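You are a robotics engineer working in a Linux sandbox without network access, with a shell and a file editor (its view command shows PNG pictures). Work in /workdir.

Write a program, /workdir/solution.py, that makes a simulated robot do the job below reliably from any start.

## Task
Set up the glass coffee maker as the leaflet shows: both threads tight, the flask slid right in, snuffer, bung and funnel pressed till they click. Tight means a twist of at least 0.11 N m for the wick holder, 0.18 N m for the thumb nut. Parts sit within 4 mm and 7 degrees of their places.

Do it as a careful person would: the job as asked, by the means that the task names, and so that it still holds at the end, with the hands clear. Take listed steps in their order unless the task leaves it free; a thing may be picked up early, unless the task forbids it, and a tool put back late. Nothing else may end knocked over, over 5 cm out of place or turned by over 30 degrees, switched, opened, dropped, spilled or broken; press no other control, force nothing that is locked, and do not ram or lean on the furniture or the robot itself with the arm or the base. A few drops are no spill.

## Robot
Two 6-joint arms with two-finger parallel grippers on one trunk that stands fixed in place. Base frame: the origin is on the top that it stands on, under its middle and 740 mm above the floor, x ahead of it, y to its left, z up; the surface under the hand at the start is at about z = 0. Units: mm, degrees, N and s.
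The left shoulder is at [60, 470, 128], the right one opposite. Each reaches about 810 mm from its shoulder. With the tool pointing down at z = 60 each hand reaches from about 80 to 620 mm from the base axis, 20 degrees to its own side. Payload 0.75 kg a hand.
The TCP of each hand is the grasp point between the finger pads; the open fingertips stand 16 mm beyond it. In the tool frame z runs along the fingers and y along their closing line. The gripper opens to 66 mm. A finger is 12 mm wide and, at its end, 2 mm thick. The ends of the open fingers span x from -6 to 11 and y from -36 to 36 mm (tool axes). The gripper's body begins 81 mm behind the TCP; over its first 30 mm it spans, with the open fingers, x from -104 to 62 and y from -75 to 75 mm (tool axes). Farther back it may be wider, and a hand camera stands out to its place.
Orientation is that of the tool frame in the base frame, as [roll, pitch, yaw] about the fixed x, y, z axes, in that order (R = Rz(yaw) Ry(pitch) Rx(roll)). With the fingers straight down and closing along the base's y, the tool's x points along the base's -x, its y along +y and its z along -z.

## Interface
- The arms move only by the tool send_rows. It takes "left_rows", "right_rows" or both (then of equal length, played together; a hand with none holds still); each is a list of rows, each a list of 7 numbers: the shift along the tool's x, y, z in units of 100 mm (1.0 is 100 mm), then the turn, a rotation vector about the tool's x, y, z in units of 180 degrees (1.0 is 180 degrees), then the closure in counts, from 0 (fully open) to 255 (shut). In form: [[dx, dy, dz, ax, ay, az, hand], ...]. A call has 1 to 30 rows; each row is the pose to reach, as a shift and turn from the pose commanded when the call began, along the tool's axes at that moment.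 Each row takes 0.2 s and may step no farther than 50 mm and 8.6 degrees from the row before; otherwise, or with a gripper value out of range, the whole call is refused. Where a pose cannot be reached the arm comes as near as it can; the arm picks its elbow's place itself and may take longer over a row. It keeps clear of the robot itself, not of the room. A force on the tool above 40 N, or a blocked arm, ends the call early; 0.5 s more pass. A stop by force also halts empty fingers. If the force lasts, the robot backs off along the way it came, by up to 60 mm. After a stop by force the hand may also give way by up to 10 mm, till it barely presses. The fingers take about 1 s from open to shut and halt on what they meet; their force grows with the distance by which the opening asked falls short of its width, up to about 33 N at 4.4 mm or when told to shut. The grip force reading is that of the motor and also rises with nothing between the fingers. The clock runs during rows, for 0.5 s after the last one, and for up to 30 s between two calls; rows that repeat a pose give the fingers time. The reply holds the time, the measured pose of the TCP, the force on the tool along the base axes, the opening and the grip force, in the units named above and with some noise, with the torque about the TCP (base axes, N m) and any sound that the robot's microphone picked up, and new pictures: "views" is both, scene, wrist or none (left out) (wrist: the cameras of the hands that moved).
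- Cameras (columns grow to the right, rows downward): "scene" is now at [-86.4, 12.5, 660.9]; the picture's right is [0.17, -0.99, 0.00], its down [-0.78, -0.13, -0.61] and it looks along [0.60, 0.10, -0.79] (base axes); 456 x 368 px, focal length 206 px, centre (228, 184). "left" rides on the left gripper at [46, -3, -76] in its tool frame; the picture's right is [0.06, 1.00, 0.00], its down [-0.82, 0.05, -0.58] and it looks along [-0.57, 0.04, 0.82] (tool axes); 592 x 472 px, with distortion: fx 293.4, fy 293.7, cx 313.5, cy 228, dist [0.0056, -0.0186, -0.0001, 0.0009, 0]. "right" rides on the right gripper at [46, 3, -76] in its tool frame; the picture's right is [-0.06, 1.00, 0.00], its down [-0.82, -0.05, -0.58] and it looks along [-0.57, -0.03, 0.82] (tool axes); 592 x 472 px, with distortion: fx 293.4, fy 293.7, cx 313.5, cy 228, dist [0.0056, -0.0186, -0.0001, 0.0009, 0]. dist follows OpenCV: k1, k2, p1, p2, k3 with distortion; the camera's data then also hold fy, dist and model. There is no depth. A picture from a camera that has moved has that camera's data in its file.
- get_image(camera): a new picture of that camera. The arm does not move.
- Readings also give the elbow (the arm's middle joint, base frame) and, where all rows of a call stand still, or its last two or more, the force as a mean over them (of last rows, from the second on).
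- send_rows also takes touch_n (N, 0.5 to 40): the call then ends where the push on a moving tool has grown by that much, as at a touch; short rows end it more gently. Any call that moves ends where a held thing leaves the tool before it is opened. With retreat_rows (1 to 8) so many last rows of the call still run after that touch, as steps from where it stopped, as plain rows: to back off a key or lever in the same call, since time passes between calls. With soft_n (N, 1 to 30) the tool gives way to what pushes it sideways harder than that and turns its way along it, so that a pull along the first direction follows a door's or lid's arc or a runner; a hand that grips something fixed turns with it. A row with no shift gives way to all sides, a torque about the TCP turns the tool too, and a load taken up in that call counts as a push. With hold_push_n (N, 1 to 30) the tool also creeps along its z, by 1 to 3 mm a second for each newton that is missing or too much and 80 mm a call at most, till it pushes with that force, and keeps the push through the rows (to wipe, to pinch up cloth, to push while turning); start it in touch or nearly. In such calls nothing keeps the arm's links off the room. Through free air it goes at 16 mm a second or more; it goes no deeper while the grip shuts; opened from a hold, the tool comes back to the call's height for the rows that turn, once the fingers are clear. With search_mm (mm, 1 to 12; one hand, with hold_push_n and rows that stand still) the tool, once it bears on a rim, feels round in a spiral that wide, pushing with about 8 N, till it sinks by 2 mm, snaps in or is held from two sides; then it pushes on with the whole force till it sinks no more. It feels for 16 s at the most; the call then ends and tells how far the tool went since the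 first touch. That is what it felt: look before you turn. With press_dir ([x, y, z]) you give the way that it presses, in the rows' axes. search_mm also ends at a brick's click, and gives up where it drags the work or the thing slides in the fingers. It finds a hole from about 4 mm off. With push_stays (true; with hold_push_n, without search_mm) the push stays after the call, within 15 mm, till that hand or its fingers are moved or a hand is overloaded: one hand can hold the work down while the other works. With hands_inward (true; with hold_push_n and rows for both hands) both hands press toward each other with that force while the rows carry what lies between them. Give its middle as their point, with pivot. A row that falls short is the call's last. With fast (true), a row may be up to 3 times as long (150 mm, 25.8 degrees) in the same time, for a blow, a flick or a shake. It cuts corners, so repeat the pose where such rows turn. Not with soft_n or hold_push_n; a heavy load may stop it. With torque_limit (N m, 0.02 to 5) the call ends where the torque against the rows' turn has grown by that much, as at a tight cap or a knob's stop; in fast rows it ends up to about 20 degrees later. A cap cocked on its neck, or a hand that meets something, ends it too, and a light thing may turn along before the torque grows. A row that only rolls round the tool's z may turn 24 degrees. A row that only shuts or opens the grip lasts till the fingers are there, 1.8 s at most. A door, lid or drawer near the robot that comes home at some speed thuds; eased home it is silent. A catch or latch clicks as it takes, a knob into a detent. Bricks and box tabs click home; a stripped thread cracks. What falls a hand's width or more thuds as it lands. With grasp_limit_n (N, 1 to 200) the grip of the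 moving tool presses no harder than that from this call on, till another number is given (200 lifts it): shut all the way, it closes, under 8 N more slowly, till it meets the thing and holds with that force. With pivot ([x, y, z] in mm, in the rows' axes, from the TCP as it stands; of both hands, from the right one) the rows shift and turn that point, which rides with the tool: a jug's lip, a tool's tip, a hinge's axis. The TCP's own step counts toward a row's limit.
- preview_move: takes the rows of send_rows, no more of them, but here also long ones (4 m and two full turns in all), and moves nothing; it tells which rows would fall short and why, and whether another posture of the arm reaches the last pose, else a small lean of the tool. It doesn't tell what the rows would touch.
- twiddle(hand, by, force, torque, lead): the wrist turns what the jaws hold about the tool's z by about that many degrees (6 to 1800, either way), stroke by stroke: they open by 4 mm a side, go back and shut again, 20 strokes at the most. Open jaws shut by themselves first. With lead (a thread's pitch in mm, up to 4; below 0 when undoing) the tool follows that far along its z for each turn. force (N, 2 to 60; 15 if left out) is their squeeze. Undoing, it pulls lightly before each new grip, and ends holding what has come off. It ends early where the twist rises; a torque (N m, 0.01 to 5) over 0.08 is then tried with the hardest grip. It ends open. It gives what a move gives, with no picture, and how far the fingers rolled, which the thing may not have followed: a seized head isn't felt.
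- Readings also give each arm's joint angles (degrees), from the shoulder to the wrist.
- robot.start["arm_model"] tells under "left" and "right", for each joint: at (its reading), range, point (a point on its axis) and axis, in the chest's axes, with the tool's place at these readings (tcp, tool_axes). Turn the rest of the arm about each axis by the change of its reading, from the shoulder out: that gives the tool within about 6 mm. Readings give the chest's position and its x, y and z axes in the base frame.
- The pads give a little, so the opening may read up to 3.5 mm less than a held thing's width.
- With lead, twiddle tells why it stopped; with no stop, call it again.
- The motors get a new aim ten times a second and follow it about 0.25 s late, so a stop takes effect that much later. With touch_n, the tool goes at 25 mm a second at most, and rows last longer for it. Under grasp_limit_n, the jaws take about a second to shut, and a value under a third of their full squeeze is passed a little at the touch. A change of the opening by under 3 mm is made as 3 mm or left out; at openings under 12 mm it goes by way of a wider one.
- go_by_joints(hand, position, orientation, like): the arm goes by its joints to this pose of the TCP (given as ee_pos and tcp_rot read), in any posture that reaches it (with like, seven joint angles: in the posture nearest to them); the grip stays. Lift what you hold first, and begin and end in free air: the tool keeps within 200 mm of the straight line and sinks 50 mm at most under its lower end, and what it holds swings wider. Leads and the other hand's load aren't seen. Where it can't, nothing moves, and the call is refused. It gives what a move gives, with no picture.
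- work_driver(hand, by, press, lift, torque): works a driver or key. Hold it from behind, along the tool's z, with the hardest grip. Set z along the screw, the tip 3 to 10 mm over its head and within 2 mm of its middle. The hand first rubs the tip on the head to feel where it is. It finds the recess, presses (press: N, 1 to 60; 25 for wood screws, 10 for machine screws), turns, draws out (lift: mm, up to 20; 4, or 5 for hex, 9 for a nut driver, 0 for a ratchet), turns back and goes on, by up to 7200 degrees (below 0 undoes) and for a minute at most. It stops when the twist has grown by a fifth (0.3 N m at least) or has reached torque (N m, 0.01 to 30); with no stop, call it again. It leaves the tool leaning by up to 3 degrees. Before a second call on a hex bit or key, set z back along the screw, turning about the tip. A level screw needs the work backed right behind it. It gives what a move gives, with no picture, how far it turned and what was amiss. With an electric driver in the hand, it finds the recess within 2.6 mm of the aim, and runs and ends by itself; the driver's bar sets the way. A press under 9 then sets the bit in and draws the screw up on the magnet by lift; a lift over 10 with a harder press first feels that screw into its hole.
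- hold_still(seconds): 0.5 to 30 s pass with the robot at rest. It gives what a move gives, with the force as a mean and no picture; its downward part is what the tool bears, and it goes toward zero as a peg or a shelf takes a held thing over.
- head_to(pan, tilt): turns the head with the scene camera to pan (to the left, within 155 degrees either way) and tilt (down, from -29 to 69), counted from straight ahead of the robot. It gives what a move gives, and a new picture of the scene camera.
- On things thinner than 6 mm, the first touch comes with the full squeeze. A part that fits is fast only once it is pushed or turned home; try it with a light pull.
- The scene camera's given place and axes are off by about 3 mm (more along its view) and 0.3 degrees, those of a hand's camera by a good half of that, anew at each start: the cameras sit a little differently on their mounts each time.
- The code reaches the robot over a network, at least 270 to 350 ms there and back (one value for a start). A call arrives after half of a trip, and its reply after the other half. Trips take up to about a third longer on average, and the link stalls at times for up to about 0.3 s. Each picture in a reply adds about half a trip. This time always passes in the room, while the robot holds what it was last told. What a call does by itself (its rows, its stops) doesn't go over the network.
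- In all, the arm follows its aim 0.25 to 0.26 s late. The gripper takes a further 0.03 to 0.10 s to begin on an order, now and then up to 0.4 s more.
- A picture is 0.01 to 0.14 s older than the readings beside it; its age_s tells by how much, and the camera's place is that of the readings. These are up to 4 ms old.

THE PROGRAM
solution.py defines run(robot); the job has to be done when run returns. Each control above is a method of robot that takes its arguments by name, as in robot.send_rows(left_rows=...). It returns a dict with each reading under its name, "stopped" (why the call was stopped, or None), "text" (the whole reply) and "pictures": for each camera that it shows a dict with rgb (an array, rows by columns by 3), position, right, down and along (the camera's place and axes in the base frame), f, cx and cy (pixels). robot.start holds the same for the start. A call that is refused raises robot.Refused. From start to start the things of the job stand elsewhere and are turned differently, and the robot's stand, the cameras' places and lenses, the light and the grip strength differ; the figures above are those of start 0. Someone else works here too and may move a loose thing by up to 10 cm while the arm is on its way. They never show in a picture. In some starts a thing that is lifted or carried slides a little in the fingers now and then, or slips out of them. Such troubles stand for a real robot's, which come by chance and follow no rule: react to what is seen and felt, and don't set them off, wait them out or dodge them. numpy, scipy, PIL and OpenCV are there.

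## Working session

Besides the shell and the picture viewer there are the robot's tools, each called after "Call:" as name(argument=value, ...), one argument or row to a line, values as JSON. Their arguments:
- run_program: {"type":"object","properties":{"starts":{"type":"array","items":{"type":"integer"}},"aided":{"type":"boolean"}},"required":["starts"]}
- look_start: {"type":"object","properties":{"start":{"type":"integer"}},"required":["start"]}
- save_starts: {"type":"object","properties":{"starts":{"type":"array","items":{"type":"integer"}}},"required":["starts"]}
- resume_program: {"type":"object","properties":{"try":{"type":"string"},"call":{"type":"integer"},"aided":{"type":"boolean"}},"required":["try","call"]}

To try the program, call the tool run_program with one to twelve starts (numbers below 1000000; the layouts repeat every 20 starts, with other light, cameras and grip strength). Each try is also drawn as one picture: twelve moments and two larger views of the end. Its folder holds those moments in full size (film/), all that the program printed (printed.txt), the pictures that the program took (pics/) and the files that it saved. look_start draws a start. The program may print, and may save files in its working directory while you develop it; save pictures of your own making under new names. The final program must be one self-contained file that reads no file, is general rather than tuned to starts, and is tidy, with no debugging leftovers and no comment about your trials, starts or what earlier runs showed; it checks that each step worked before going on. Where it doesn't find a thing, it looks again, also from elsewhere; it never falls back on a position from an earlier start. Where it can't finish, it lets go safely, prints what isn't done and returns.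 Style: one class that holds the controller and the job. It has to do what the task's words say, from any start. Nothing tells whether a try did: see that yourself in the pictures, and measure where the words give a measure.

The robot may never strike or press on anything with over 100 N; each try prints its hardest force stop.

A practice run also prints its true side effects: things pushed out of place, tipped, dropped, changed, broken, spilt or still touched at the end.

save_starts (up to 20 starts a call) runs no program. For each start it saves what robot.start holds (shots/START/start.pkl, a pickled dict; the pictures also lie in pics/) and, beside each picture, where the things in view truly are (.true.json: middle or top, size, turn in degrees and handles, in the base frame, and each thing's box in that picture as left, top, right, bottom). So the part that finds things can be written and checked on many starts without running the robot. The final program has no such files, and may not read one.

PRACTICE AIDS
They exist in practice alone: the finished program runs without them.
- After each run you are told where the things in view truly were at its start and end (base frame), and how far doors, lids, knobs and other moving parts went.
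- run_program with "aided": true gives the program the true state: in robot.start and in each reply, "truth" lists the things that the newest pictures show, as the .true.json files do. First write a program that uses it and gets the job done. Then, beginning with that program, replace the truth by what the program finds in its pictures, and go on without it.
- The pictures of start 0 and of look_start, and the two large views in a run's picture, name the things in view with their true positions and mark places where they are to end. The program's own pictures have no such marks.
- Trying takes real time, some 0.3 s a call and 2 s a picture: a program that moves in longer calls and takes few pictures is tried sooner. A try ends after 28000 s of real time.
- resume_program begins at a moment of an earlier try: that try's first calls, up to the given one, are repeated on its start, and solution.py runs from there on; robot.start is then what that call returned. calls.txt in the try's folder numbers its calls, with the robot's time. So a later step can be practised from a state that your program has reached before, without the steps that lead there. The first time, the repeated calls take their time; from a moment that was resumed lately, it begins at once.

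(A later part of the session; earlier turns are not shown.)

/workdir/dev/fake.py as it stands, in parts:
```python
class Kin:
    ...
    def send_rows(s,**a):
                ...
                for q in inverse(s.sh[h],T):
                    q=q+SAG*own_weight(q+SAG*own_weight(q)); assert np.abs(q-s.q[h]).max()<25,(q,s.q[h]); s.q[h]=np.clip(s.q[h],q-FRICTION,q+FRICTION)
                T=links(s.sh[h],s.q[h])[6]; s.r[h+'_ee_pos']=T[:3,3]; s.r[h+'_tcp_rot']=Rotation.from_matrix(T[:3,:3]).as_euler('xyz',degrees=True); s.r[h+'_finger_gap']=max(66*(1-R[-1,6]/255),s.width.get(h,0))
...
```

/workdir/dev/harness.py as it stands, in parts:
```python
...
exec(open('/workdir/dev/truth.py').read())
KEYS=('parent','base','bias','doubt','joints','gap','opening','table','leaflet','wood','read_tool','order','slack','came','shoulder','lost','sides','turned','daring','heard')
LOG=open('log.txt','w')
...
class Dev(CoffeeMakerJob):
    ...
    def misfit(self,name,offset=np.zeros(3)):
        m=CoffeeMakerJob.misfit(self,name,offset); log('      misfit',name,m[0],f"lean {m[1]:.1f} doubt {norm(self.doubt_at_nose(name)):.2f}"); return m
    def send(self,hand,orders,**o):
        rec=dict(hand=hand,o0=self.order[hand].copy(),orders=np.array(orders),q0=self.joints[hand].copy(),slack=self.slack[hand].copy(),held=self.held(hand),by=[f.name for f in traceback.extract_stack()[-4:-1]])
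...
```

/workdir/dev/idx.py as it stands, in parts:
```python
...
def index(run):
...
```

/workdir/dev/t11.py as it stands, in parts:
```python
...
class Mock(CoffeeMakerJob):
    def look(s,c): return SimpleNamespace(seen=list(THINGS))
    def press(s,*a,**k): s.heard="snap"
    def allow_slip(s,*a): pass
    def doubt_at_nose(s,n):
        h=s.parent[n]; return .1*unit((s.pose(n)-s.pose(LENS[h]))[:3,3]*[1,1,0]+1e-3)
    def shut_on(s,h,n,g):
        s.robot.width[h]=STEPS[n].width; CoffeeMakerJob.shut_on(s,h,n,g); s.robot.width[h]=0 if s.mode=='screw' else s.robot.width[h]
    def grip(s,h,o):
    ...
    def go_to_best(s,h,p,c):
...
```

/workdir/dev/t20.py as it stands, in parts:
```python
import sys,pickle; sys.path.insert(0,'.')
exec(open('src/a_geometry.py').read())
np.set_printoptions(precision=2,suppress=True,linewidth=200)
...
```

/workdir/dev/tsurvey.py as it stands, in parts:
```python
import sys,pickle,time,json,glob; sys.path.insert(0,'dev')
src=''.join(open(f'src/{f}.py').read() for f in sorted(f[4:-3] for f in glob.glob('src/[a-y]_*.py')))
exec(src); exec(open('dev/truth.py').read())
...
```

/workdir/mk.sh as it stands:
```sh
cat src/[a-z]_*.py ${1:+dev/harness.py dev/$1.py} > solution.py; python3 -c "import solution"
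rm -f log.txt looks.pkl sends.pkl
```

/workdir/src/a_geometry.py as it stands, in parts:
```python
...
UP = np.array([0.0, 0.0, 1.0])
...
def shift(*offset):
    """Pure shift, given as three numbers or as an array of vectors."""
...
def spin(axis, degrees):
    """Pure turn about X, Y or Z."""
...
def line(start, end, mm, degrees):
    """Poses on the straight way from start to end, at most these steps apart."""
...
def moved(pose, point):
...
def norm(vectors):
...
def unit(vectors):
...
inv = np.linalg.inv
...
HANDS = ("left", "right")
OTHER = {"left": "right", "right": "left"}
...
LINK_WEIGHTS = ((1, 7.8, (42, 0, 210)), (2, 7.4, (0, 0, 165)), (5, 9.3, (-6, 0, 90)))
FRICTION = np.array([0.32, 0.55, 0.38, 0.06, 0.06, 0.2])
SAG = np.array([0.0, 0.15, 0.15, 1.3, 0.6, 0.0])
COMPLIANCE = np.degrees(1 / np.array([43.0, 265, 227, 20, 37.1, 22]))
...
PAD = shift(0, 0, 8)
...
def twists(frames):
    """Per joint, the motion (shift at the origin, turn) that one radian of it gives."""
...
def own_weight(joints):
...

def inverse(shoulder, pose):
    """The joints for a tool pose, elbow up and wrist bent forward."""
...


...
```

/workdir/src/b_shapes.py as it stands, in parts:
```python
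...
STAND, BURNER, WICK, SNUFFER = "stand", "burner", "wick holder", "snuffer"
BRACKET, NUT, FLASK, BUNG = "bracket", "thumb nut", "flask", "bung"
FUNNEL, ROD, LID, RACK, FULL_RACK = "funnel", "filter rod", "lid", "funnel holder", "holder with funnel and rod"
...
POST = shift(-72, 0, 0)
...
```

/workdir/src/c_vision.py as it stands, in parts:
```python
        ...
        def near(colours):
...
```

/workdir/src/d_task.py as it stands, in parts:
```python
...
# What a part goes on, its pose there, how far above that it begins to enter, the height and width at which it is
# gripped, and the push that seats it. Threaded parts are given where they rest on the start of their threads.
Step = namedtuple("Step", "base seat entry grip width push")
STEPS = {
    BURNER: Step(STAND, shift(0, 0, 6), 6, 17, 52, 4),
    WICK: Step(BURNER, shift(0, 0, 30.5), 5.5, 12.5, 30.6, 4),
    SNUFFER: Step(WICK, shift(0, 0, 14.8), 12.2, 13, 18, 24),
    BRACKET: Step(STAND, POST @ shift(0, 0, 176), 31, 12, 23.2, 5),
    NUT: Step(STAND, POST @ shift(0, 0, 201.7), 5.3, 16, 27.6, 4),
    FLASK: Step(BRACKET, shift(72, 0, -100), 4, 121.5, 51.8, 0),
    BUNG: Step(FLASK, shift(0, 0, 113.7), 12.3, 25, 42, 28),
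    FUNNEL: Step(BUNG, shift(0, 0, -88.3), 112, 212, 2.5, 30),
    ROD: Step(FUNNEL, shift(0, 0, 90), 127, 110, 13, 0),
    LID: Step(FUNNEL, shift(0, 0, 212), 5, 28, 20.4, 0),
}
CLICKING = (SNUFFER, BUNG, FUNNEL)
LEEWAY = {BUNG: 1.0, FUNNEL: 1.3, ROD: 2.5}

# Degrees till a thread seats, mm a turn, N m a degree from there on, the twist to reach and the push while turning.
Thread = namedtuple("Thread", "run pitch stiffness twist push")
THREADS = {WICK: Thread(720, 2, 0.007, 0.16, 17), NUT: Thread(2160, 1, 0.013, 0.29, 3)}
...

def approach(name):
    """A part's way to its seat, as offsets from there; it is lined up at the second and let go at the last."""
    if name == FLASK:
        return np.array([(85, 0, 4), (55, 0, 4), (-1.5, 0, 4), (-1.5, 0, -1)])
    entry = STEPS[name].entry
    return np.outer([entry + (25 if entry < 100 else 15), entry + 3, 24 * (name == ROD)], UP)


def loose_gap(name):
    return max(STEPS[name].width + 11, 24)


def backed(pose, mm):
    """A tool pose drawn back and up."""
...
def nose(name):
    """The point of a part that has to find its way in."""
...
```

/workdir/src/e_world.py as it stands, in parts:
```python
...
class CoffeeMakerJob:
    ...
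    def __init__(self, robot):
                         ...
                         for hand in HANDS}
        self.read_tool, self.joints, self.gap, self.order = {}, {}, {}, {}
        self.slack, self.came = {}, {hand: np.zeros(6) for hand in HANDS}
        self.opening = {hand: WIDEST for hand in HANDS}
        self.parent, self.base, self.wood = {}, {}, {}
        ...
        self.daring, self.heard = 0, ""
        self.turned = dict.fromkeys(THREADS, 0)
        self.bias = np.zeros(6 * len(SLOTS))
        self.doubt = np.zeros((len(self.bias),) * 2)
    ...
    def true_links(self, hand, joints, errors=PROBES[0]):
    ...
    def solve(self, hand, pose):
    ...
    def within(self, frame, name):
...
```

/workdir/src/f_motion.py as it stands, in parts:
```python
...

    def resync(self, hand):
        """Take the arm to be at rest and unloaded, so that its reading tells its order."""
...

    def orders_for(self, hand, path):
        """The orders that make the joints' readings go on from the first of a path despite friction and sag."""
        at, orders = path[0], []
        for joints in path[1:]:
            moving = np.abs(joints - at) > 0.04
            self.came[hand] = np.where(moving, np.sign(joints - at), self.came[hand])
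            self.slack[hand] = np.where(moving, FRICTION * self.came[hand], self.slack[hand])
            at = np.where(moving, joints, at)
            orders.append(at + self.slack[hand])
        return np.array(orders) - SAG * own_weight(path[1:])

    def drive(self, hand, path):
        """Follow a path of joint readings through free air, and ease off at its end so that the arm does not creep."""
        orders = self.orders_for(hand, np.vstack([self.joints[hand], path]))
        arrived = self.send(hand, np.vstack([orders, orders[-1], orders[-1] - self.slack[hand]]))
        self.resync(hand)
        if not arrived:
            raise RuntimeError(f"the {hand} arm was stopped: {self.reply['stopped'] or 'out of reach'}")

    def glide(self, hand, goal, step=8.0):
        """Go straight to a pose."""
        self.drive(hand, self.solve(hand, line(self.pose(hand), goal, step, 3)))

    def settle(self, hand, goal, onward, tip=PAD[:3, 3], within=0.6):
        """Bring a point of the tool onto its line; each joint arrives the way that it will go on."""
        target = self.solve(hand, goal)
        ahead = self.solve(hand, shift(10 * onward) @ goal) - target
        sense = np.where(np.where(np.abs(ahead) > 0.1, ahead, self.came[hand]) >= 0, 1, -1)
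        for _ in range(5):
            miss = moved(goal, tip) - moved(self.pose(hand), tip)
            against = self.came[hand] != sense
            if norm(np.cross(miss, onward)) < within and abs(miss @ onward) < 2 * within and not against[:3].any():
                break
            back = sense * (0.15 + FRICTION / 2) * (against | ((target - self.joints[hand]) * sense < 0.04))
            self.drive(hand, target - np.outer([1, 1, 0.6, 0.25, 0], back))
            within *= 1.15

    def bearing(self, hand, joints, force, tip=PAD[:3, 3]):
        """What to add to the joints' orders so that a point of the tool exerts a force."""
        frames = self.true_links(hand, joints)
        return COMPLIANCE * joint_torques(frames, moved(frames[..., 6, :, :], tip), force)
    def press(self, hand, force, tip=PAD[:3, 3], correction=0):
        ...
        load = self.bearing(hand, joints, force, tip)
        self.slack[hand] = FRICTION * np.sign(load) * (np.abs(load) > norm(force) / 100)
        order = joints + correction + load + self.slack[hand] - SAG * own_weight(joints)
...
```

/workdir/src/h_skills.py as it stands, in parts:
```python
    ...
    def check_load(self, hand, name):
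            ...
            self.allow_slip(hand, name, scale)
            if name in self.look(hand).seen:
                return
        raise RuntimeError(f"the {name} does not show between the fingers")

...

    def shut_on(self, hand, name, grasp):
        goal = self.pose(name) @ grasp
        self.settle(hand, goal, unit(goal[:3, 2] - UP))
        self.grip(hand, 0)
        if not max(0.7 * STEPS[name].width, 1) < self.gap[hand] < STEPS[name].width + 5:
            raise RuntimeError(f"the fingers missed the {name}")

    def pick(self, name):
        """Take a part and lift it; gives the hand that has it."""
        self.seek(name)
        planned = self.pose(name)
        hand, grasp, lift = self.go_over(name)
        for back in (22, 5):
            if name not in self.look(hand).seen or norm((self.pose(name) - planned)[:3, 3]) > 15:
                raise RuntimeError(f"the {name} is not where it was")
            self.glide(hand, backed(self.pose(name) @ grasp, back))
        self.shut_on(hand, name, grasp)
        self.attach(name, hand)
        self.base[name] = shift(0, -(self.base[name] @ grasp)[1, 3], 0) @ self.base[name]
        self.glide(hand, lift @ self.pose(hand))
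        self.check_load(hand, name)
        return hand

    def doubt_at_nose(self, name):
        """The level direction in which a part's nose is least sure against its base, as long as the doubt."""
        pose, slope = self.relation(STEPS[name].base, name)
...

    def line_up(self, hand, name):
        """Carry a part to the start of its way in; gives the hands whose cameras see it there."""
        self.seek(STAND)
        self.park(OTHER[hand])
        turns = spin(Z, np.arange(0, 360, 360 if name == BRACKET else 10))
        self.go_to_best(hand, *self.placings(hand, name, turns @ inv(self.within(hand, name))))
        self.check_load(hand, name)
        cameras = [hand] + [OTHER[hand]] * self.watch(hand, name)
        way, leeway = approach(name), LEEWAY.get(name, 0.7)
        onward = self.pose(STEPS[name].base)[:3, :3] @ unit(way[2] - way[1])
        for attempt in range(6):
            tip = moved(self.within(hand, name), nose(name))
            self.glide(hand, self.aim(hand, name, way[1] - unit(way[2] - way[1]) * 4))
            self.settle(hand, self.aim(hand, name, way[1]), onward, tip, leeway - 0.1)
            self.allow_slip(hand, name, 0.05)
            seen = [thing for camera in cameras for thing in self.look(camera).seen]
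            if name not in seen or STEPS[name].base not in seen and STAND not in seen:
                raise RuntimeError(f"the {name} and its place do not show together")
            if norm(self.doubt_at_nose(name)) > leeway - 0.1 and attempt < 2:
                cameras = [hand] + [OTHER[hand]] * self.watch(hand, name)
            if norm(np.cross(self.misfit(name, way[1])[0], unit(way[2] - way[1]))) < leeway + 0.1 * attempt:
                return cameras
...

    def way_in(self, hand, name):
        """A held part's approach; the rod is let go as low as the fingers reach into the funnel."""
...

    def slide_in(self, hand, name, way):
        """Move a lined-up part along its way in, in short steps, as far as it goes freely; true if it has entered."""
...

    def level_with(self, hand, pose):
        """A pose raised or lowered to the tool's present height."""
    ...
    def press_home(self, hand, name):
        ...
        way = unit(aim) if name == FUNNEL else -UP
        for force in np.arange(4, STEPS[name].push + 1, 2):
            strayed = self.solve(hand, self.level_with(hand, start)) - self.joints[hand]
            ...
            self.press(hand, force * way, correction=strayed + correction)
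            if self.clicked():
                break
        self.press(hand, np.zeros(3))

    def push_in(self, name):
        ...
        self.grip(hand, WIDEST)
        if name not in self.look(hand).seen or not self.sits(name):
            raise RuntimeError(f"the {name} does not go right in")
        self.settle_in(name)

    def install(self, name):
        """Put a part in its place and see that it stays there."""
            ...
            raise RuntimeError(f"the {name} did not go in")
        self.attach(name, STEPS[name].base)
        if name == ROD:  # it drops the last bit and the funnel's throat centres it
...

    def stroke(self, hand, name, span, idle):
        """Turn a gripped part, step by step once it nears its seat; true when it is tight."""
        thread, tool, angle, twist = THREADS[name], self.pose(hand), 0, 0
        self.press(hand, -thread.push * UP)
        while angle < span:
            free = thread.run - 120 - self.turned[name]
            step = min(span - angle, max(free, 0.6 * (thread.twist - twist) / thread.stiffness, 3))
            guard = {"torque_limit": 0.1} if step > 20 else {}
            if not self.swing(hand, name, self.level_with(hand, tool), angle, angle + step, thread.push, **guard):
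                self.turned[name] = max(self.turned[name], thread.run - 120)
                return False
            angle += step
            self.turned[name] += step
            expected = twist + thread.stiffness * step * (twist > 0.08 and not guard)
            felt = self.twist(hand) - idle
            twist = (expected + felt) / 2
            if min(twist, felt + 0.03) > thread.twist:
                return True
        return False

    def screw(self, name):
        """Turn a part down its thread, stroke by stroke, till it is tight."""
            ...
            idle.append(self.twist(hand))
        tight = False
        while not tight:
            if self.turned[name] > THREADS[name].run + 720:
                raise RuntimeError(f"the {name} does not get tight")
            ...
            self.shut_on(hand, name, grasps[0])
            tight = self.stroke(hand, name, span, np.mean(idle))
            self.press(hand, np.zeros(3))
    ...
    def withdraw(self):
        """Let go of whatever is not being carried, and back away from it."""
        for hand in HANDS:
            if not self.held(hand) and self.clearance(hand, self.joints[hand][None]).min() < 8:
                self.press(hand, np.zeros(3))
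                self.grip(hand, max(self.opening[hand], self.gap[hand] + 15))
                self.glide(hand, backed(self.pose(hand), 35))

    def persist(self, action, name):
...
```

```bash
cd /workdir && cp -r src old/src_045 && cat > /tmp/e1.py <<'E'
import sys,re; sys.path.insert(0,'dev'); from ed import sub
def cut(f,a,b,new):
    p=f'src/{f}.py'; s=open(p).read(); i=s.index(a); k=s.index(b,i); open(p,'w').write(s[:i]+new+s[k:])
sub('a_geometry','''FRICTION = np.array([0.32, 0.55, 0.38, 0.06, 0.06, 0.2])
''','''FRICTION = np.array([0.31, 0.21, 0.25, 0.08, 0.1, 0.27])
LOAD_FRICTION = np.array([0.0, 0.07, 0.06, 0, 0, 0])
LEAST_TURN = np.array([0.25, 0.08, 0.08, 0, 0, 0.4])
''')
sub('a_geometry','''def inverse(shoulder, pose):''','''def friction(joints):
    """How far the joints trail their orders."""
    return FRICTION + LOAD_FRICTION * np.abs(own_weight(joints))


def inverse(shoulder, pose):''')
sub('e_world','''        self.read_tool, self.joints, self.gap, self.order = {}, {}, {}, {}
        self.slack, self.came = {}, {hand: np.zeros(6) for hand in HANDS}
''','''        self.read_tool, self.joints, self.gap = {}, {}, {}
        self.order, self.slack = dict.fromkeys(HANDS, 0), {}
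''')
sub('e_world','''        self.turned = dict.fromkeys(THREADS, 0)
''','''        self.turned, self.tightness = dict.fromkeys(THREADS, 0), dict.fromkeys(THREADS, 0)
''')
cut('f_motion','    def resync(','    def send(','''    def resync(self, hand, trust=1.0):
        """Take the arm to be at rest and unloaded, so that its reading tells its order."""
        told = self.joints[hand] - SAG * own_weight(self.joints[hand])
        self.order[hand], self.slack[hand] = trust * told + (1 - trust) * self.order[hand], np.zeros(6)

''')
cut('f_motion','    def orders_for(','    def bearing(','''    def orders_for(self, hand, path):
        """The orders that make the joints' readings go on from the first of a path despite friction and sag."""
        at, orders = path[0], []
        for joints, drag in zip(path[1:], friction(path[1:])):
            moving = np.abs(joints - at) > 0.04
            self.slack[hand] = np.where(moving, drag * np.sign(joints - at), self.slack[hand])
            at = np.where(moving, joints, at)
            orders.append(at + self.slack[hand])
        return np.array(orders) - SAG * own_weight(path[1:])

    def drive(self, hand, path):
        """Follow a path of joint readings through free air, and ease off at its end so that the arm does not creep."""
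        orders = self.orders_for(hand, np.vstack([self.joints[hand], path]))
        if not self.send(hand, np.vstack([orders, orders[[-1, -1, -1]], orders[-1] - self.slack[hand]])):
            raise RuntimeError(f"the {hand} arm was stopped: {self.reply['stopped'] or 'out of reach'}")
        self.resync(hand, 0.6)

    def glide(self, hand, goal, step=8.0):
        """Go straight to a pose."""
        self.drive(hand, self.solve(hand, line(self.pose(hand), goal, step, 3)))

    def inch(self, hand, goal, tip, force=None):
        """Take a short step, in which stiff joints with little to do leave it to the wrist to place the tip.

        With a force the tip may bear on something; without, what the step misses by is made up for in the next.
        """
        joints, frames = self.joints[hand], self.true_links(hand, self.joints[hand])
        origin, axes = np.hsplit(twists(frames), 2)
        effects = np.hstack([np.radians(origin + np.cross(axes, moved(frames[6], tip))), axes]).T
        turn = self.solve(hand, goal) - joints
        busy = np.abs(turn) >= LEAST_TURN
        target = joints + np.linalg.pinv(effects * busy) @ effects @ turn
        self.slack[hand] = self.slack[hand] * busy
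        orders = self.orders_for(hand, np.array([joints, target, target]))
        if not self.send(hand, orders + (0 if force is None else self.bearing(hand, joints, force, tip))):
            raise RuntimeError(f"the {hand} arm was stopped: {self.reply['stopped'] or 'out of reach'}")
        if force is None:
            self.order[hand] = self.order[hand] + 0.4 * (self.joints[hand] - target)

    def feed(self, hand, goal, onward, tip=PAD[:3, 3], push=None, stride=2.4):
        """Steer a point of the tool along a line to its goal, through free air or as far as a push takes it.

        Gives how far it fell short.
        """
        def remaining():
            return (moved(goal, tip) - moved(self.pose(hand), tip)) @ onward

        whole, force, stalls = remaining(), 0, 0
        for _ in range(int(whole / stride) + (3 if push is None else 10)):
            left = remaining()
            if left < 0.9 or stalls == 2:
                break
            step = left / max(round(left / (stride if whole - left < 20 or left < 12 else 6)), 1)
            self.inch(hand, shift((step - left) * onward) @ goal, tip, push and force * onward)
            lag = step - left + remaining()
            if push:
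                stalls = (stalls + 1) * (force == push and step - lag < 0.4)
                force = np.clip(force + 0.8 * lag, 0, push)
        return remaining()

    def settle(self, hand, goal, within=1.2):
        """Bring the pads to a pose that they are near."""
        for _ in range(3):
            if norm((goal @ PAD - self.pose(hand) @ PAD)[:3, 3]) > within:
                self.inch(hand, goal, PAD[:3, 3])

''')
sub('f_motion','self.slack[hand] = FRICTION * np.sign(load)','self.slack[hand] = friction(joints) * np.sign(load)')
# task data
cut('d_task','STEPS = {','# Degrees till','''STEPS = {
    BURNER: Step(STAND, shift(0, 0, 6), 6, 17, 52, 3),
    WICK: Step(BURNER, shift(0, 0, 30.5), 5.5, 12.5, 30.6, 3),
    SNUFFER: Step(WICK, shift(0, 0, 14.8), 12.2, 13, 18, 3),
    BRACKET: Step(STAND, POST @ shift(0, 0, 176), 31, 12, 23.2, 4),
    NUT: Step(STAND, POST @ shift(0, 0, 201.7), 5.3, 16, 27.6, 3),
    FLASK: Step(BRACKET, shift(72, 0, -100), 4, 121.5, 51.8, 1.5),
    BUNG: Step(FLASK, shift(0, 0, 113.7), 12.3, 25, 42, 3),
    FUNNEL: Step(BUNG, shift(0, 0, -88.3), 112, 212, 2.5, 3),
    ROD: Step(FUNNEL, shift(0, 0, 90), 127, 110, 13, 1),
    LID: Step(FUNNEL, shift(0, 0, 212), 5, 28, 20.4, 1),
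}
CLICKING = {SNUFFER: 24, BUNG: 28, FUNNEL: 30}

''')
sub('d_task','and the push that seats it.','and the light push under which it goes in.')
cut('d_task','def approach(','def loose_gap','''def approach(name):
    """A part's way to its seat, as offsets from there; it is lined up at the second and let go by the last."""
    if name == FLASK:
        return np.array([(85, 0, 4), (55, 0, 4), (-1.5, 0, 4), (-1.5, 0, -1.5)])
    entry = STEPS[name].entry
    return np.outer([entry + (25 if entry < 100 else 15), entry + 4, 24 if name == ROD else -1.5], UP)


''')
cut('h_skills','    def shut_on(','    def doubt_at_nose','''    def shut_on(self, hand, name, grasp):
        self.settle(hand, self.pose(name) @ grasp)
        self.grip(hand, 0)
        if not max(0.7 * STEPS[name].width, 1) < self.gap[hand] < STEPS[name].width + 5:
            raise RuntimeError(f"the fingers missed the {name}")

    def pick(self, name):
        """Take a part and lift it; gives the hand that has it."""
        self.seek(name)
        planned = self.pose(name)
        hand, grasp, lift = self.go_over(name)
        for back in (22, 14):
            if name not in self.look(hand).seen or norm((self.pose(name) - planned)[:3, 3]) > 15:
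                raise RuntimeError(f"the {name} is not where it was")
            self.glide(hand, backed(self.pose(name) @ grasp, back))
        goal = self.pose(name) @ grasp
        self.feed(hand, goal, unit(goal[:3, 2] - UP), stride=3.5)
        self.shut_on(hand, name, grasp)
        self.attach(name, hand)
        self.base[name] = shift(0, -(self.base[name] @ grasp)[1, 3], 0) @ self.base[name]
        self.glide(hand, lift @ self.pose(hand))
        self.check_load(hand, name)
        return hand

''')
cut('h_skills','    def line_up(','    def way_in','''    def line_up(self, hand, name):
        """Bring a held part to the start of its way in; gives the hands whose cameras see it there."""
        gate, onward = approach(name)[1], unit(approach(name)[2] - approach(name)[1])
        cameras, astray = [hand] + [OTHER[hand]] * self.watch(hand, name), True
        for attempt in range(5):
            if astray:
                self.glide(hand, self.aim(hand, name, gate - 8 * onward))
                self.feed(hand, self.aim(hand, name, gate), self.pose(STEPS[name].base)[:3, :3] @ onward,
                          moved(self.within(hand, name), nose(name)))
            self.allow_slip(hand, name, 0.07)
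            seen = [thing for camera in cameras for thing in self.look(camera).seen]
            if name not in seen or STEPS[name].base not in seen and STAND not in seen:
                raise RuntimeError(f"the {name} and its place do not show together")
            if attempt == 0 and (name in (BRACKET, FUNNEL) or norm(self.doubt_at_nose(name)) > 0.6 + (name == ROD)):
                cameras = [hand] + [OTHER[hand]] * self.watch(hand, name)
            astray = norm(self.misfit(name, gate)[0]) > 2.2
            if not astray:
                return cameras
        raise RuntimeError(f"the {name} does not come into line")

''')
cut('h_skills','    def slide_in(','    def level_with','''    def slide_in(self, hand, name, aside):
        """Move a lined-up part along its way in as far as it goes freely; true if it has entered."""
        step, way = STEPS[name], self.way_in(hand, name)
        for start, end in zip(way[1:], way[2:]):
            short = self.feed(hand, self.aim(hand, name, end + aside), self.pose(step.base)[:3, :3] @ unit(end - start),
                              moved(self.within(hand, name), nose(name)), step.push)
            if short > np.clip(step.entry / 2 + 1.5, 4.5, 12):
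                return False
        return True

''')
sub('h_skills','np.arange(4, STEPS[name].push + 1, 2)','range(4, CLICKING[name] + 1, 2)')
sub('h_skills','''            if self.clicked():
                break
        self.press(hand, np.zeros(3))
''','''            if self.clicked():
                break
''')
cut('h_skills','    def install(','        self.attach(name, STEPS[name].base)','''    def insert(self, hand, name):
        """Fit a held part into its seat; gives the hands whose cameras see it there.

        Where it catches, it is drawn back, looked at from another side and tried a little off the mark.
        """
        for attempt in range(6):
            cameras, self.heard = self.line_up(hand, name), ""
            entered = self.slide_in(hand, name, moved(spin(Z, 137 * attempt), (1.4 * (attempt > 1), 0, 0)))
            if entered and name in CLICKING:
                self.press_home(hand, name)
            self.press(hand, np.zeros(3))
            self.disturb()
            self.allow_slip(hand, name, 0.5)
            for camera in cameras:
                self.look(camera)
            if entered and (name in (*CLICKING, ROD) or self.sits(name)):
                return cameras
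            self.back_out(hand, name)
        raise RuntimeError(f"the {name} does not go in")

    def back_out(self, hand, name):
        """Draw a held part back along its way in."""
        way = approach(name)
        across = np.cross(unit(way[2] - way[1]), np.cross(self.misfit(name, way[1])[0], unit(way[2] - way[1])))
        self.glide(hand, self.aim(hand, name, way[1] + across + 8 * unit(way[1] - way[2])), 4)

    def install(self, name):
        """Put a part in its place and see that it stays there."""
        hand = self.parent[name] if self.parent[name] in HANDS else self.pick(name)
        self.seek(STAND)
        self.park(OTHER[hand])
        turns = spin(Z, np.arange(0, 360, 360 if name == BRACKET else 10))
        self.go_to_best(hand, *self.placings(hand, name, turns @ inv(self.within(hand, name))))
        self.check_load(hand, name)
        cameras = self.insert(hand, name)
''')
cut('h_skills','    def stroke(','    def screw(','''    def stroke(self, hand, name, span, idle):
        """Turn a gripped part, step by step once it nears its seat, till it is tight or the stroke is used up."""
        thread, tool, angle = THREADS[name], self.pose(hand), 0
        self.press(hand, -thread.push * UP)
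        while angle < span and self.tightness[name] < thread.twist:
            free, twist = thread.run - 120 - self.turned[name], self.tightness[name]
            step = min(span - angle, max(free, 0.6 * (thread.twist - twist) / thread.stiffness, 3))
            guard = {"torque_limit": 0.1} if step > 20 else {}
            if not self.swing(hand, name, self.level_with(hand, tool), angle, angle + step, thread.push, **guard):
                self.turned[name] = max(self.turned[name], thread.run - 120)
                return
            angle += step
            self.turned[name] += step
            expected = twist + thread.stiffness * step * (twist > 0.08 and not guard)
            felt = self.twist(hand) - idle
            self.tightness[name] = min((expected + felt) / 2, felt + 0.03)

''')
sub('h_skills','''        tight = False
        while not tight:
''','''        while self.tightness[name] < THREADS[name].twist:
''')
sub('h_skills','''            tight = self.stroke(''','''            self.stroke(''')
sub('h_skills','''        if name not in self.look(hand).seen or not self.sits(name):
            raise RuntimeError(f"the {name} is not screwed down")''','''        self.look(hand)
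        if not self.sits(name):
            raise RuntimeError(f"the {name} is not screwed down")''')
sub('h_skills','''        """Let go of whatever is not being carried, and back away from it."""
        for hand in HANDS:
            if not self.held(hand) and self.clearance(hand, self.joints[hand][None]).min() < 8:
                self.press(hand, np.zeros(3))
                self.grip(hand, max(self.opening[hand], self.gap[hand] + 15))
                self.glide(hand, backed(self.pose(hand), 35))
''','''        """Let go of whatever is not being carried, and back away from what is close."""
        for hand in HANDS:
            name = self.held(hand)
            if self.clearance(hand, self.joints[hand][None]).min() > 8:
                continue
            self.press(hand, np.zeros(3))
            if not name:
                self.grip(hand, max(self.opening[hand], self.gap[hand] + 15))
                self.glide(hand, backed(self.pose(hand), 35))
            elif norm(self.misfit(name)[0][:2]) < 8 + norm(approach(name)[1, :2]):
                self.back_out(hand, name)
''')
E
python3 /tmp/e1.py && sed -i "s/'came',//; s/'turned',/'turned','tightness',/" dev/harness.py && sed -i 's/np.clip(s.q\[h\],q-FRICTION,q+FRICTION)/np.clip(s.q[h],q-friction(q),q+friction(q))/' dev/fake.py && sh mk.sh m1 && cat dev/tsurvey.py | head -20 && timeout 500 python3 dev/t11.py 1
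```

```text
import sys,pickle,time,json,glob; sys.path.insert(0,'dev')
src=''.join(open(f'src/{f}.py').read() for f in sorted(f[4:-3] for f in glob.glob('src/[a-y]_*.py')))
exec(src); exec(open('dev/truth.py').read())
from show import mosaic
class Fake:
    def __init__(s,k): s.start=pickle.load(open(f'shots/{k}/start.pkl','rb'))
def draw(j,v,im,k,names=None,col=(0,255,0),off=(0,0)):
    for n in names or [n for n in SHAPES if n in j.parent]:
        T=j.within(v.camera,n); m=j.model(v,n,T,count=900)
        for u in project(v,carry(T,m.points)): cv2.circle(im,tuple(((u+.5-off)*k).astype(int)),1,col,-1)
== layout 1
  burner    60s   2cpu go_o r t-10 c46 | inst r t-10 c24 | peer l t55 c13 d188 el16
  wick ho  196s   3cpu go_o l t10 c27 | inst l t10 c9 | peer r t55 c13 d187 el16 | span145 | scre r t-10 c0
  snuffer   71s   2cpu go_o r t-10 c34 | inst r t-10 c16 | peer l t65 c11 d150 el6
  bracket   70s   2cpu go_o r t10 c33 | inst r t10 c12 | peer l t65 c22 d188 el6 | peer l t65 c19 d150 el6
  thumb n  319s   4cpu go_o r t-30 c25 | inst r t-30 c2 | peer l t55 c4 d150 el16 | span220 | hold l t50 c10 | scre r t0 c0
  flask     80s   2cpu go_o l t10 c35 | inst l t10 c15 | peer r t45 c18 d188 el26
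  bung      56s   2cpu go_o l t0 c23 | inst l t-0 c17 | peer r t55 c12 d188 el16
  funnel    93s   2cpu go_o l t40 c24 | inst l t40 c2 | peer r t55 c6 d150 el16 | peer r t55 c3 d150 el16
  filter    86s   2cpu go_o l t40 c21 | inst l t40 c4 | peer r t55 c7 d150 el16
  lid       57s   1cpu go_o l t30 c15 | inst l t31 c1 | peer r t55 c8 d150 el16
total 1088 502 21
```

```bash
cd /workdir && python3 - <<'E'
import sys; sys.path.insert(0,'dev'); from ed import sub
sub('h_skills','''        for back in (22, 14):
            if name not in self.look(hand).seen or norm((self.pose(name) - planned)[:3, 3]) > 15:
                raise RuntimeError(f"the {name} is not where it was")
            self.glide(hand, backed(self.pose(name) @ grasp, back))
        goal = self.pose(name) @ grasp
''','''        for close in (False, True):
            if close:
                self.glide(hand, backed(self.pose(name) @ grasp, 22))
            if name not in self.look(hand).seen or norm((self.pose(name) - planned)[:3, 3]) > 15:
                raise RuntimeError(f"the {name} is not where it was")
        goal = self.pose(name) @ grasp
''')
E
sh mk.sh m1; python3 dev/t12.py "[(k,n) for k in (0,4,10) for n in STEPS]+[(2,BRACKET),(7,BRACKET),(15,FUNNEL),(13,NUT)]"
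```

```text
layout 0 burner [502. -86.   0.] 71.0 stand [455.35  69.82   0.  ] 81.0 leaf [-223, -182]
  left pick jr11 cl-18.3 ball((1), (33)) t55 | place jr23 cl2.5 ball((2), (44)) t-30
  right pick jr19 cl6.3 ball((0), (44)) t10 | place jr12 cl-15.7 ball((1), (26)) t55
layout 0 wick holder [579.  -5.   0.] 120.0 stand [455.35  69.82   0.  ] 81.0 leaf [-302, -182]
  left pick jr10 cl-0.7 ball((2), (43)) t40 | place jr6 cl8.5 ball((2), (44)) t-30
  right pick jr4 cl3.4 ball((0), (52)) t40 | place jr14 cl-15.9 ball((2), (26)) t55
layout 0 snuffer [ 588. -217.    0.] 84.0 stand [455.35  69.82   0.  ] 81.0 leaf [-305, -182]
  left pick jr-9 cl-4.5 ball((0), (68)) t40 | place jr31 cl4.4 ball((2), (44)) t-30
  right pick jr21 cl5.7 ball((0), (60)) t-30 | place jr2 cl-13.3 ball((0), (51)) t55
layout 0 bracket [ 469.25 -286.85    0.  ] 75.0 stand [455.35  69.82   0.  ] 81.0 leaf [-184, -182]
  left pick jr-8 cl-10.7 ball((0), (44)) t-30 | place jr-3 cl24.1 ball((2), (50)) t-10
  right pick jr20 cl4.7 ball((0), (44)) t-30 | place jr15 cl6.1 ball((2), (44)) t-30
layout 0 thumb nut [ 452. -352.    0.] 68.0 stand [455.35  69.82   0.  ] 81.0 leaf [-167, -182]
  left pick jr-11 cl1.3 ball((0), (52)) t50 | place jr4 cl14.9 ball((2), (60)) t-30
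  right pick jr2 cl8.7 ball((0), (44)) t-30 | place jr8 cl14.9 ball((2), (44)) t-30
layout 0 flask [527. 266.   0.] 58.0 stand [455.35  69.82   0.  ] 81.0 leaf [-290, -182]
  left pick jr18 cl6.3 ball((0), (44)) t-10 | place jr38 cl4.8 ball((3), (68)) t20
  right pick jr-3 cl-34.7 ball((1), (24)) t40 | place jr12 cl-20.0 ball((0), (6)) t60
layout 0 bung [569.  77.   0.] 67.0 stand [455.35  69.82   0.  ] 81.0 leaf [-296, -182]
  left pick jr5 cl-11.1 ball((0), (11)) t60 | place jr21 cl5.3 ball((2), (44)) t-30
  right pick jr4 cl-8.5 ball((0), (5)) t60 | place jr31 cl3.3 ball((2), (52)) t50
layout 0 funnel [351.25 286.99  18.  ] 69.0 stand [455.35  69.82   0.  ] 81.0 leaf [-152, -182]
  left pick jr5 cl2.6 ball((0), (56)) t40 | place jr13 cl141.9 ball((2), (25)) t55
  right pick jr-3 cl-40.0 ball((0), (5)) t45 | place jr-3 cl9.2 ball((2), (5)) t60
layout 0 filter rod [379.92 361.68  16.  ] 69.0 stand [455.35  69.82   0.  ] 81.0 leaf [-227, -182]
  left pick jr37 cl11.3 ball((0), (44)) t0 | place jr13 cl7.8 ball((2), (55)) t55
  right pick jr-3 cl-53.5 ball((0), (5)) t45 | place jr-3 cl8.2 ball((0), (6)) t60
layout 0 lid [590. 402.   0.] 74.0 stand [455.35  69.82   0.  ] 81.0 leaf [-393, -182]
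  left pick jr16 cl10.3 ball((0), (44)) t-30 | place jr35 cl20.3 ball((2), (52)) t45
  right pick jr-8 cl-46.5 ball((0), (5)) t-30 | place jr12 cl1.8 ball((0), (6)) t60
layout 4 burner [ 567. -149.    0.] 89.0 stand [419.04  81.24   0.  ] 62.0 leaf [-279, -117]
  left pick jr-8 cl-12.2 ball((0), (9)) t-30 | place jr22 cl2.5 ball((2), (60)) t-30
  right pick jr10 cl6.3 ball((0), (44)) t10 | place jr18 cl-11.7 ball((0), (51)) t55
layout 4 wick holder [582. -57.   0.] 112.0 stand [419.04  81.24   0.  ] 62.0 leaf [-287, -117]
  left pick jr4 cl3.0 ball((0), (52)) t50 | place jr35 cl8.5 ball((2), (44)) t-30
  right pick jr10 cl5.2 ball((0), (44)) t-30 | place jr12 cl-4.3 ball((0), (51)) t60
layout 4 snuffer [ 577. -209.    0.] 105.0 stand [419.04  81.24   0.  ] 62.0 leaf [-293, -117]
  left pick jr-8 cl-21.0 ball((0), (9)) t-30 | place jr36 cl4.4 ball((2), (44)) t-30
  right pick jr22 cl5.7 ball((0), (60)) t-30 | place jr13 cl1.4 ball((0), (51)) t60
layout 4 bracket [ 458.7  -277.32    0.  ] 120.0 stand [419.04  81.24   0.  ] 62.0 leaf [-180, -117]
  left pick jr-6 cl-74.5 ball((0), (9)) t10 | place jr15 cl6.1 ball((2), (44)) t-30
  right pick jr37 cl4.7 ball((0), (44)) t-30 | place jr8 cl5.8 ball((2), (52)) t20
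layout 4 thumb nut [ 442. -370.    0.] 84.0 stand [419.04  81.24   0.  ] 62.0 leaf [-185, -117]
  left pick jr-8 cl-68.0 ball((0), (9)) t-30 | place jr12 cl15.3 ball((2), (60)) t-30
  right pick jr29 cl8.7 ball((0), (44)) t-30 | place jr15 cl14.8 ball((2), (60)) t-30
layout 4 flask [514. 257.   0.] 84.0 stand [419.04  81.24   0.  ] 62.0 leaf [-209, -117]
  left pick jr29 cl6.3 ball((0), (44)) t-10 | place jr3 cl5.4 ball((3), (44)) t-20
  right pick jr-3 cl-18.3 ball((1), (32)) t40 | place jr6 cl-2.0 ball((3), (20)) t60
layout 4 bung [586. 172.   0.] 92.0 stand [419.04  81.24   0.  ] 62.0 leaf [-281, -117]
  left pick jr21 cl11.0 ball((0), (52)) t30 | place jr20 cl5.3 ball((2), (44)) t-30
  right pick jr-6 cl-6.4 ball((0), (69)) t-20 | place jr16 cl3.7 ball((2), (52)) t40
layout 4 funnel [386.21 317.43  18.  ] 125.0 stand [419.04  81.24   0.  ] 62.0 leaf [-92, -117]
  left pick jr3 cl2.6 ball((0), (56)) t40 | place jr24 cl100.7 ball((2), (14)) t55
  right pick jr-3 cl-9.7 ball((0), (9)) t60 | place jr-3 cl55.4 ball((2), (9)) t60
layout 4 filter rod [340.32 382.96  16.  ] 125.0 stand [419.04  81.24   0.  ] 62.0 leaf [-155, -117]
  left pick jr28 cl11.3 ball((0), (44)) t0 | place jr11 cl11.2 ball((2), (55)) t45
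  right pick jr-3 cl-47.4 ball((0), (9)) t45 | place jr-3 cl39.0 ball((2), (9)) t-30
layout 4 lid [530. 401.   0.] 78.0 stand [419.04  81.24   0.  ] 62.0 leaf [-225, -117]
  left pick jr31 cl10.3 ball((0), (44)) t-30 | place jr11 cl20.6 ball((2), (52)) t30
  right pick jr-7 cl-36.9 ball((0), (9)) t-20 | place jr-3 cl46.9 ball((2), (9)) t40
layout 10 burner [ 575. -164.    0.] 100.0 stand [417.12  45.18   0.  ] 109.0 leaf [-290, -103]
  left pick jr-8 cl-57.3 ball((0), (4)) t-30 | place jr9 cl-11.4 ball((2), (5)) t45
  right pick jr12 cl6.3 ball((0), (44)) t10 | place jr13 cl1.3 ball((2), (52)) t20
layout 10 wick holder [603.  41.   0.] 86.0 stand [417.12  45.18   0.  ] 109.0 leaf [-289, -103]
  left pick jr6 cl-35.0 ball((0), (14)) t55 | place jr5 cl-4.7 ball((2), (5)) t40
  right pick jr3 cl3.0 ball((0), (68)) t50 | place jr6 cl7.3 ball((2), (52)) t20
layout 10 snuffer [ 590. -272.    0.] 119.0 stand [417.12  45.18   0.  ] 109.0 leaf [-352, -103]
  left pick jr-9 cl-66.4 ball((0), (4)) t-30 | place jr7 cl-2.5 ball((2), (5)) t40
  right pick jr27 cl5.7 ball((0), (44)) t-30 | place jr16 cl3.1 ball((2), (52)) t30
layout 10 bracket [ 366.88 -217.71    0.  ] 100.0 stand [417.12  45.18   0.  ] 109.0 leaf [-175, -103]
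  left pick jr3 cl-83.8 ball((0), (4)) t60 | place jr15 cl-3.0 ball((2), (5)) t60
  right pick jr35 cl4.7 ball((0), (44)) t-30 | place jr30 cl5.1 ball((2), (52)) t60
layout 10 thumb nut [ 496. -313.    0.] 55.0 stand [417.12  45.18   0.  ] 109.0 leaf [-286, -103]
  left pick jr-8 cl-79.2 ball((0), (4)) t-30 | place jr5 cl2.1 ball((2), (5)) t60
  right pick jr17 cl8.7 ball((0), (44)) t-30 | place jr-6 cl46.4 ball((2), (65)) t-10
layout 10 flask [534. 243.   0.] 93.0 stand [417.12  45.18   0.  ] 109.0 leaf [-227, -103]
  left pick jr26 cl6.3 ball((0), (52)) t20 | place jr35 cl3.1 ball((0), (59)) t40
  right pick jr-3 cl-6.6 ball((0), (23)) t20 | place jr3 cl2.3 ball((3), (53)) t60
layout 10 bung [575. 129.   0.] 112.0 stand [417.12  45.18   0.  ] 109.0 leaf [-264, -103]
  left pick jr18 cl2.9 ball((0), (4)) t60 | place jr47 cl3.7 ball((2), (52)) t40
  right pick jr-7 cl-9.3 ball((0), (20)) t-30 | place jr-3 cl24.6 ball((2), (48)) t0
layout 10 funnel [420.24 236.18  18.  ] 112.0 stand [417.12  45.18   0.  ] 109.0 leaf [-113, -103]
  left pick jr7 cl2.6 ball((0), (56)) t40 | place jr17 cl36.9 ball((0), (5)) t60
  right pick jr-3 cl37.0 ball((0), (13)) t45 | place jr-3 cl132.5 ball((2), (0)) t50
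layout 10 filter rod [390.27 310.36  16.  ] 112.0 stand [417.12  45.18   0.  ] 109.0 leaf [-88, -103]
  left pick jr32 cl11.3 ball((0), (44)) t0 | place jr29 cl7.8 ball((2), (55)) t55
  right pick jr-3 cl6.7 ball((0), (13)) t-30 | place jr-3 cl41.9 ball((2), (50)) t10
layout 10 lid [479. 431.   0.] 93.0 stand [417.12  45.18   0.  ] 109.0 leaf [-188, -103]
  left pick jr43 cl10.3 ball((0), (44)) t-30 | place jr41 cl20.1 ball((2), (52)) t50
  right pick jr-8 cl-9.9 ball((0), (40)) t-30 | place jr-3 cl49.5 ball((2), (49)) t10
layout 2 bracket [ 112.79 -348.39    0.  ] 91.0 stand [167.88 -11.82   0.  ] 71.0 leaf [-232, -229]
  left pick jr-6 cl-52.0 ball((0), (9)) t10 | place jr20 cl6.1 ball((2), (44)) t-20
  right pick jr26 cl-0.7 ball((0), (52)) t-30 | place jr38 cl6.3 ball((2), (52)) t10
layout 7 bracket [ 111.03 -340.18    0.  ] 108.0 stand [146.69  44.94   0.  ] 95.0 leaf [-177, -268]
  left pick jr-7 cl-8.9 ball((1), (8)) t-30 | place jr28 cl6.3 ball((2), (52)) t10
  right pick jr2 cl2.5 ball((0), (60)) t40 | place jr34 cl6.3 ball((2), (52)) t10
layout 15 funnel [ 56. 180.  18.] 101.0 stand [123.95 -78.04   0.  ] 94.0 leaf [-141, -248]
  left pick jr8 cl2.6 ball((0), (56)) t40 | place jr9 cl136.0 ball((2), (40)) t60
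  right pick jr13 cl2.6 ball((0), (56)) t40 | place jr23 cl119.6 ball((0), (37)) t60
layout 13 thumb nut [ 186. -432.    0.] 98.0 stand [149.88  46.18   0.  ] 71.0 leaf [-391, -239]
  left pick jr-7 cl-19.8 ball((2), (6)) t-20 | place jr26 cl15.3 ball((2), (44)) t-30
  right pick jr27 cl6.0 ball((0), (52)) t-30 | place jr6 cl15.3 ball((2), (44)) t-30
```

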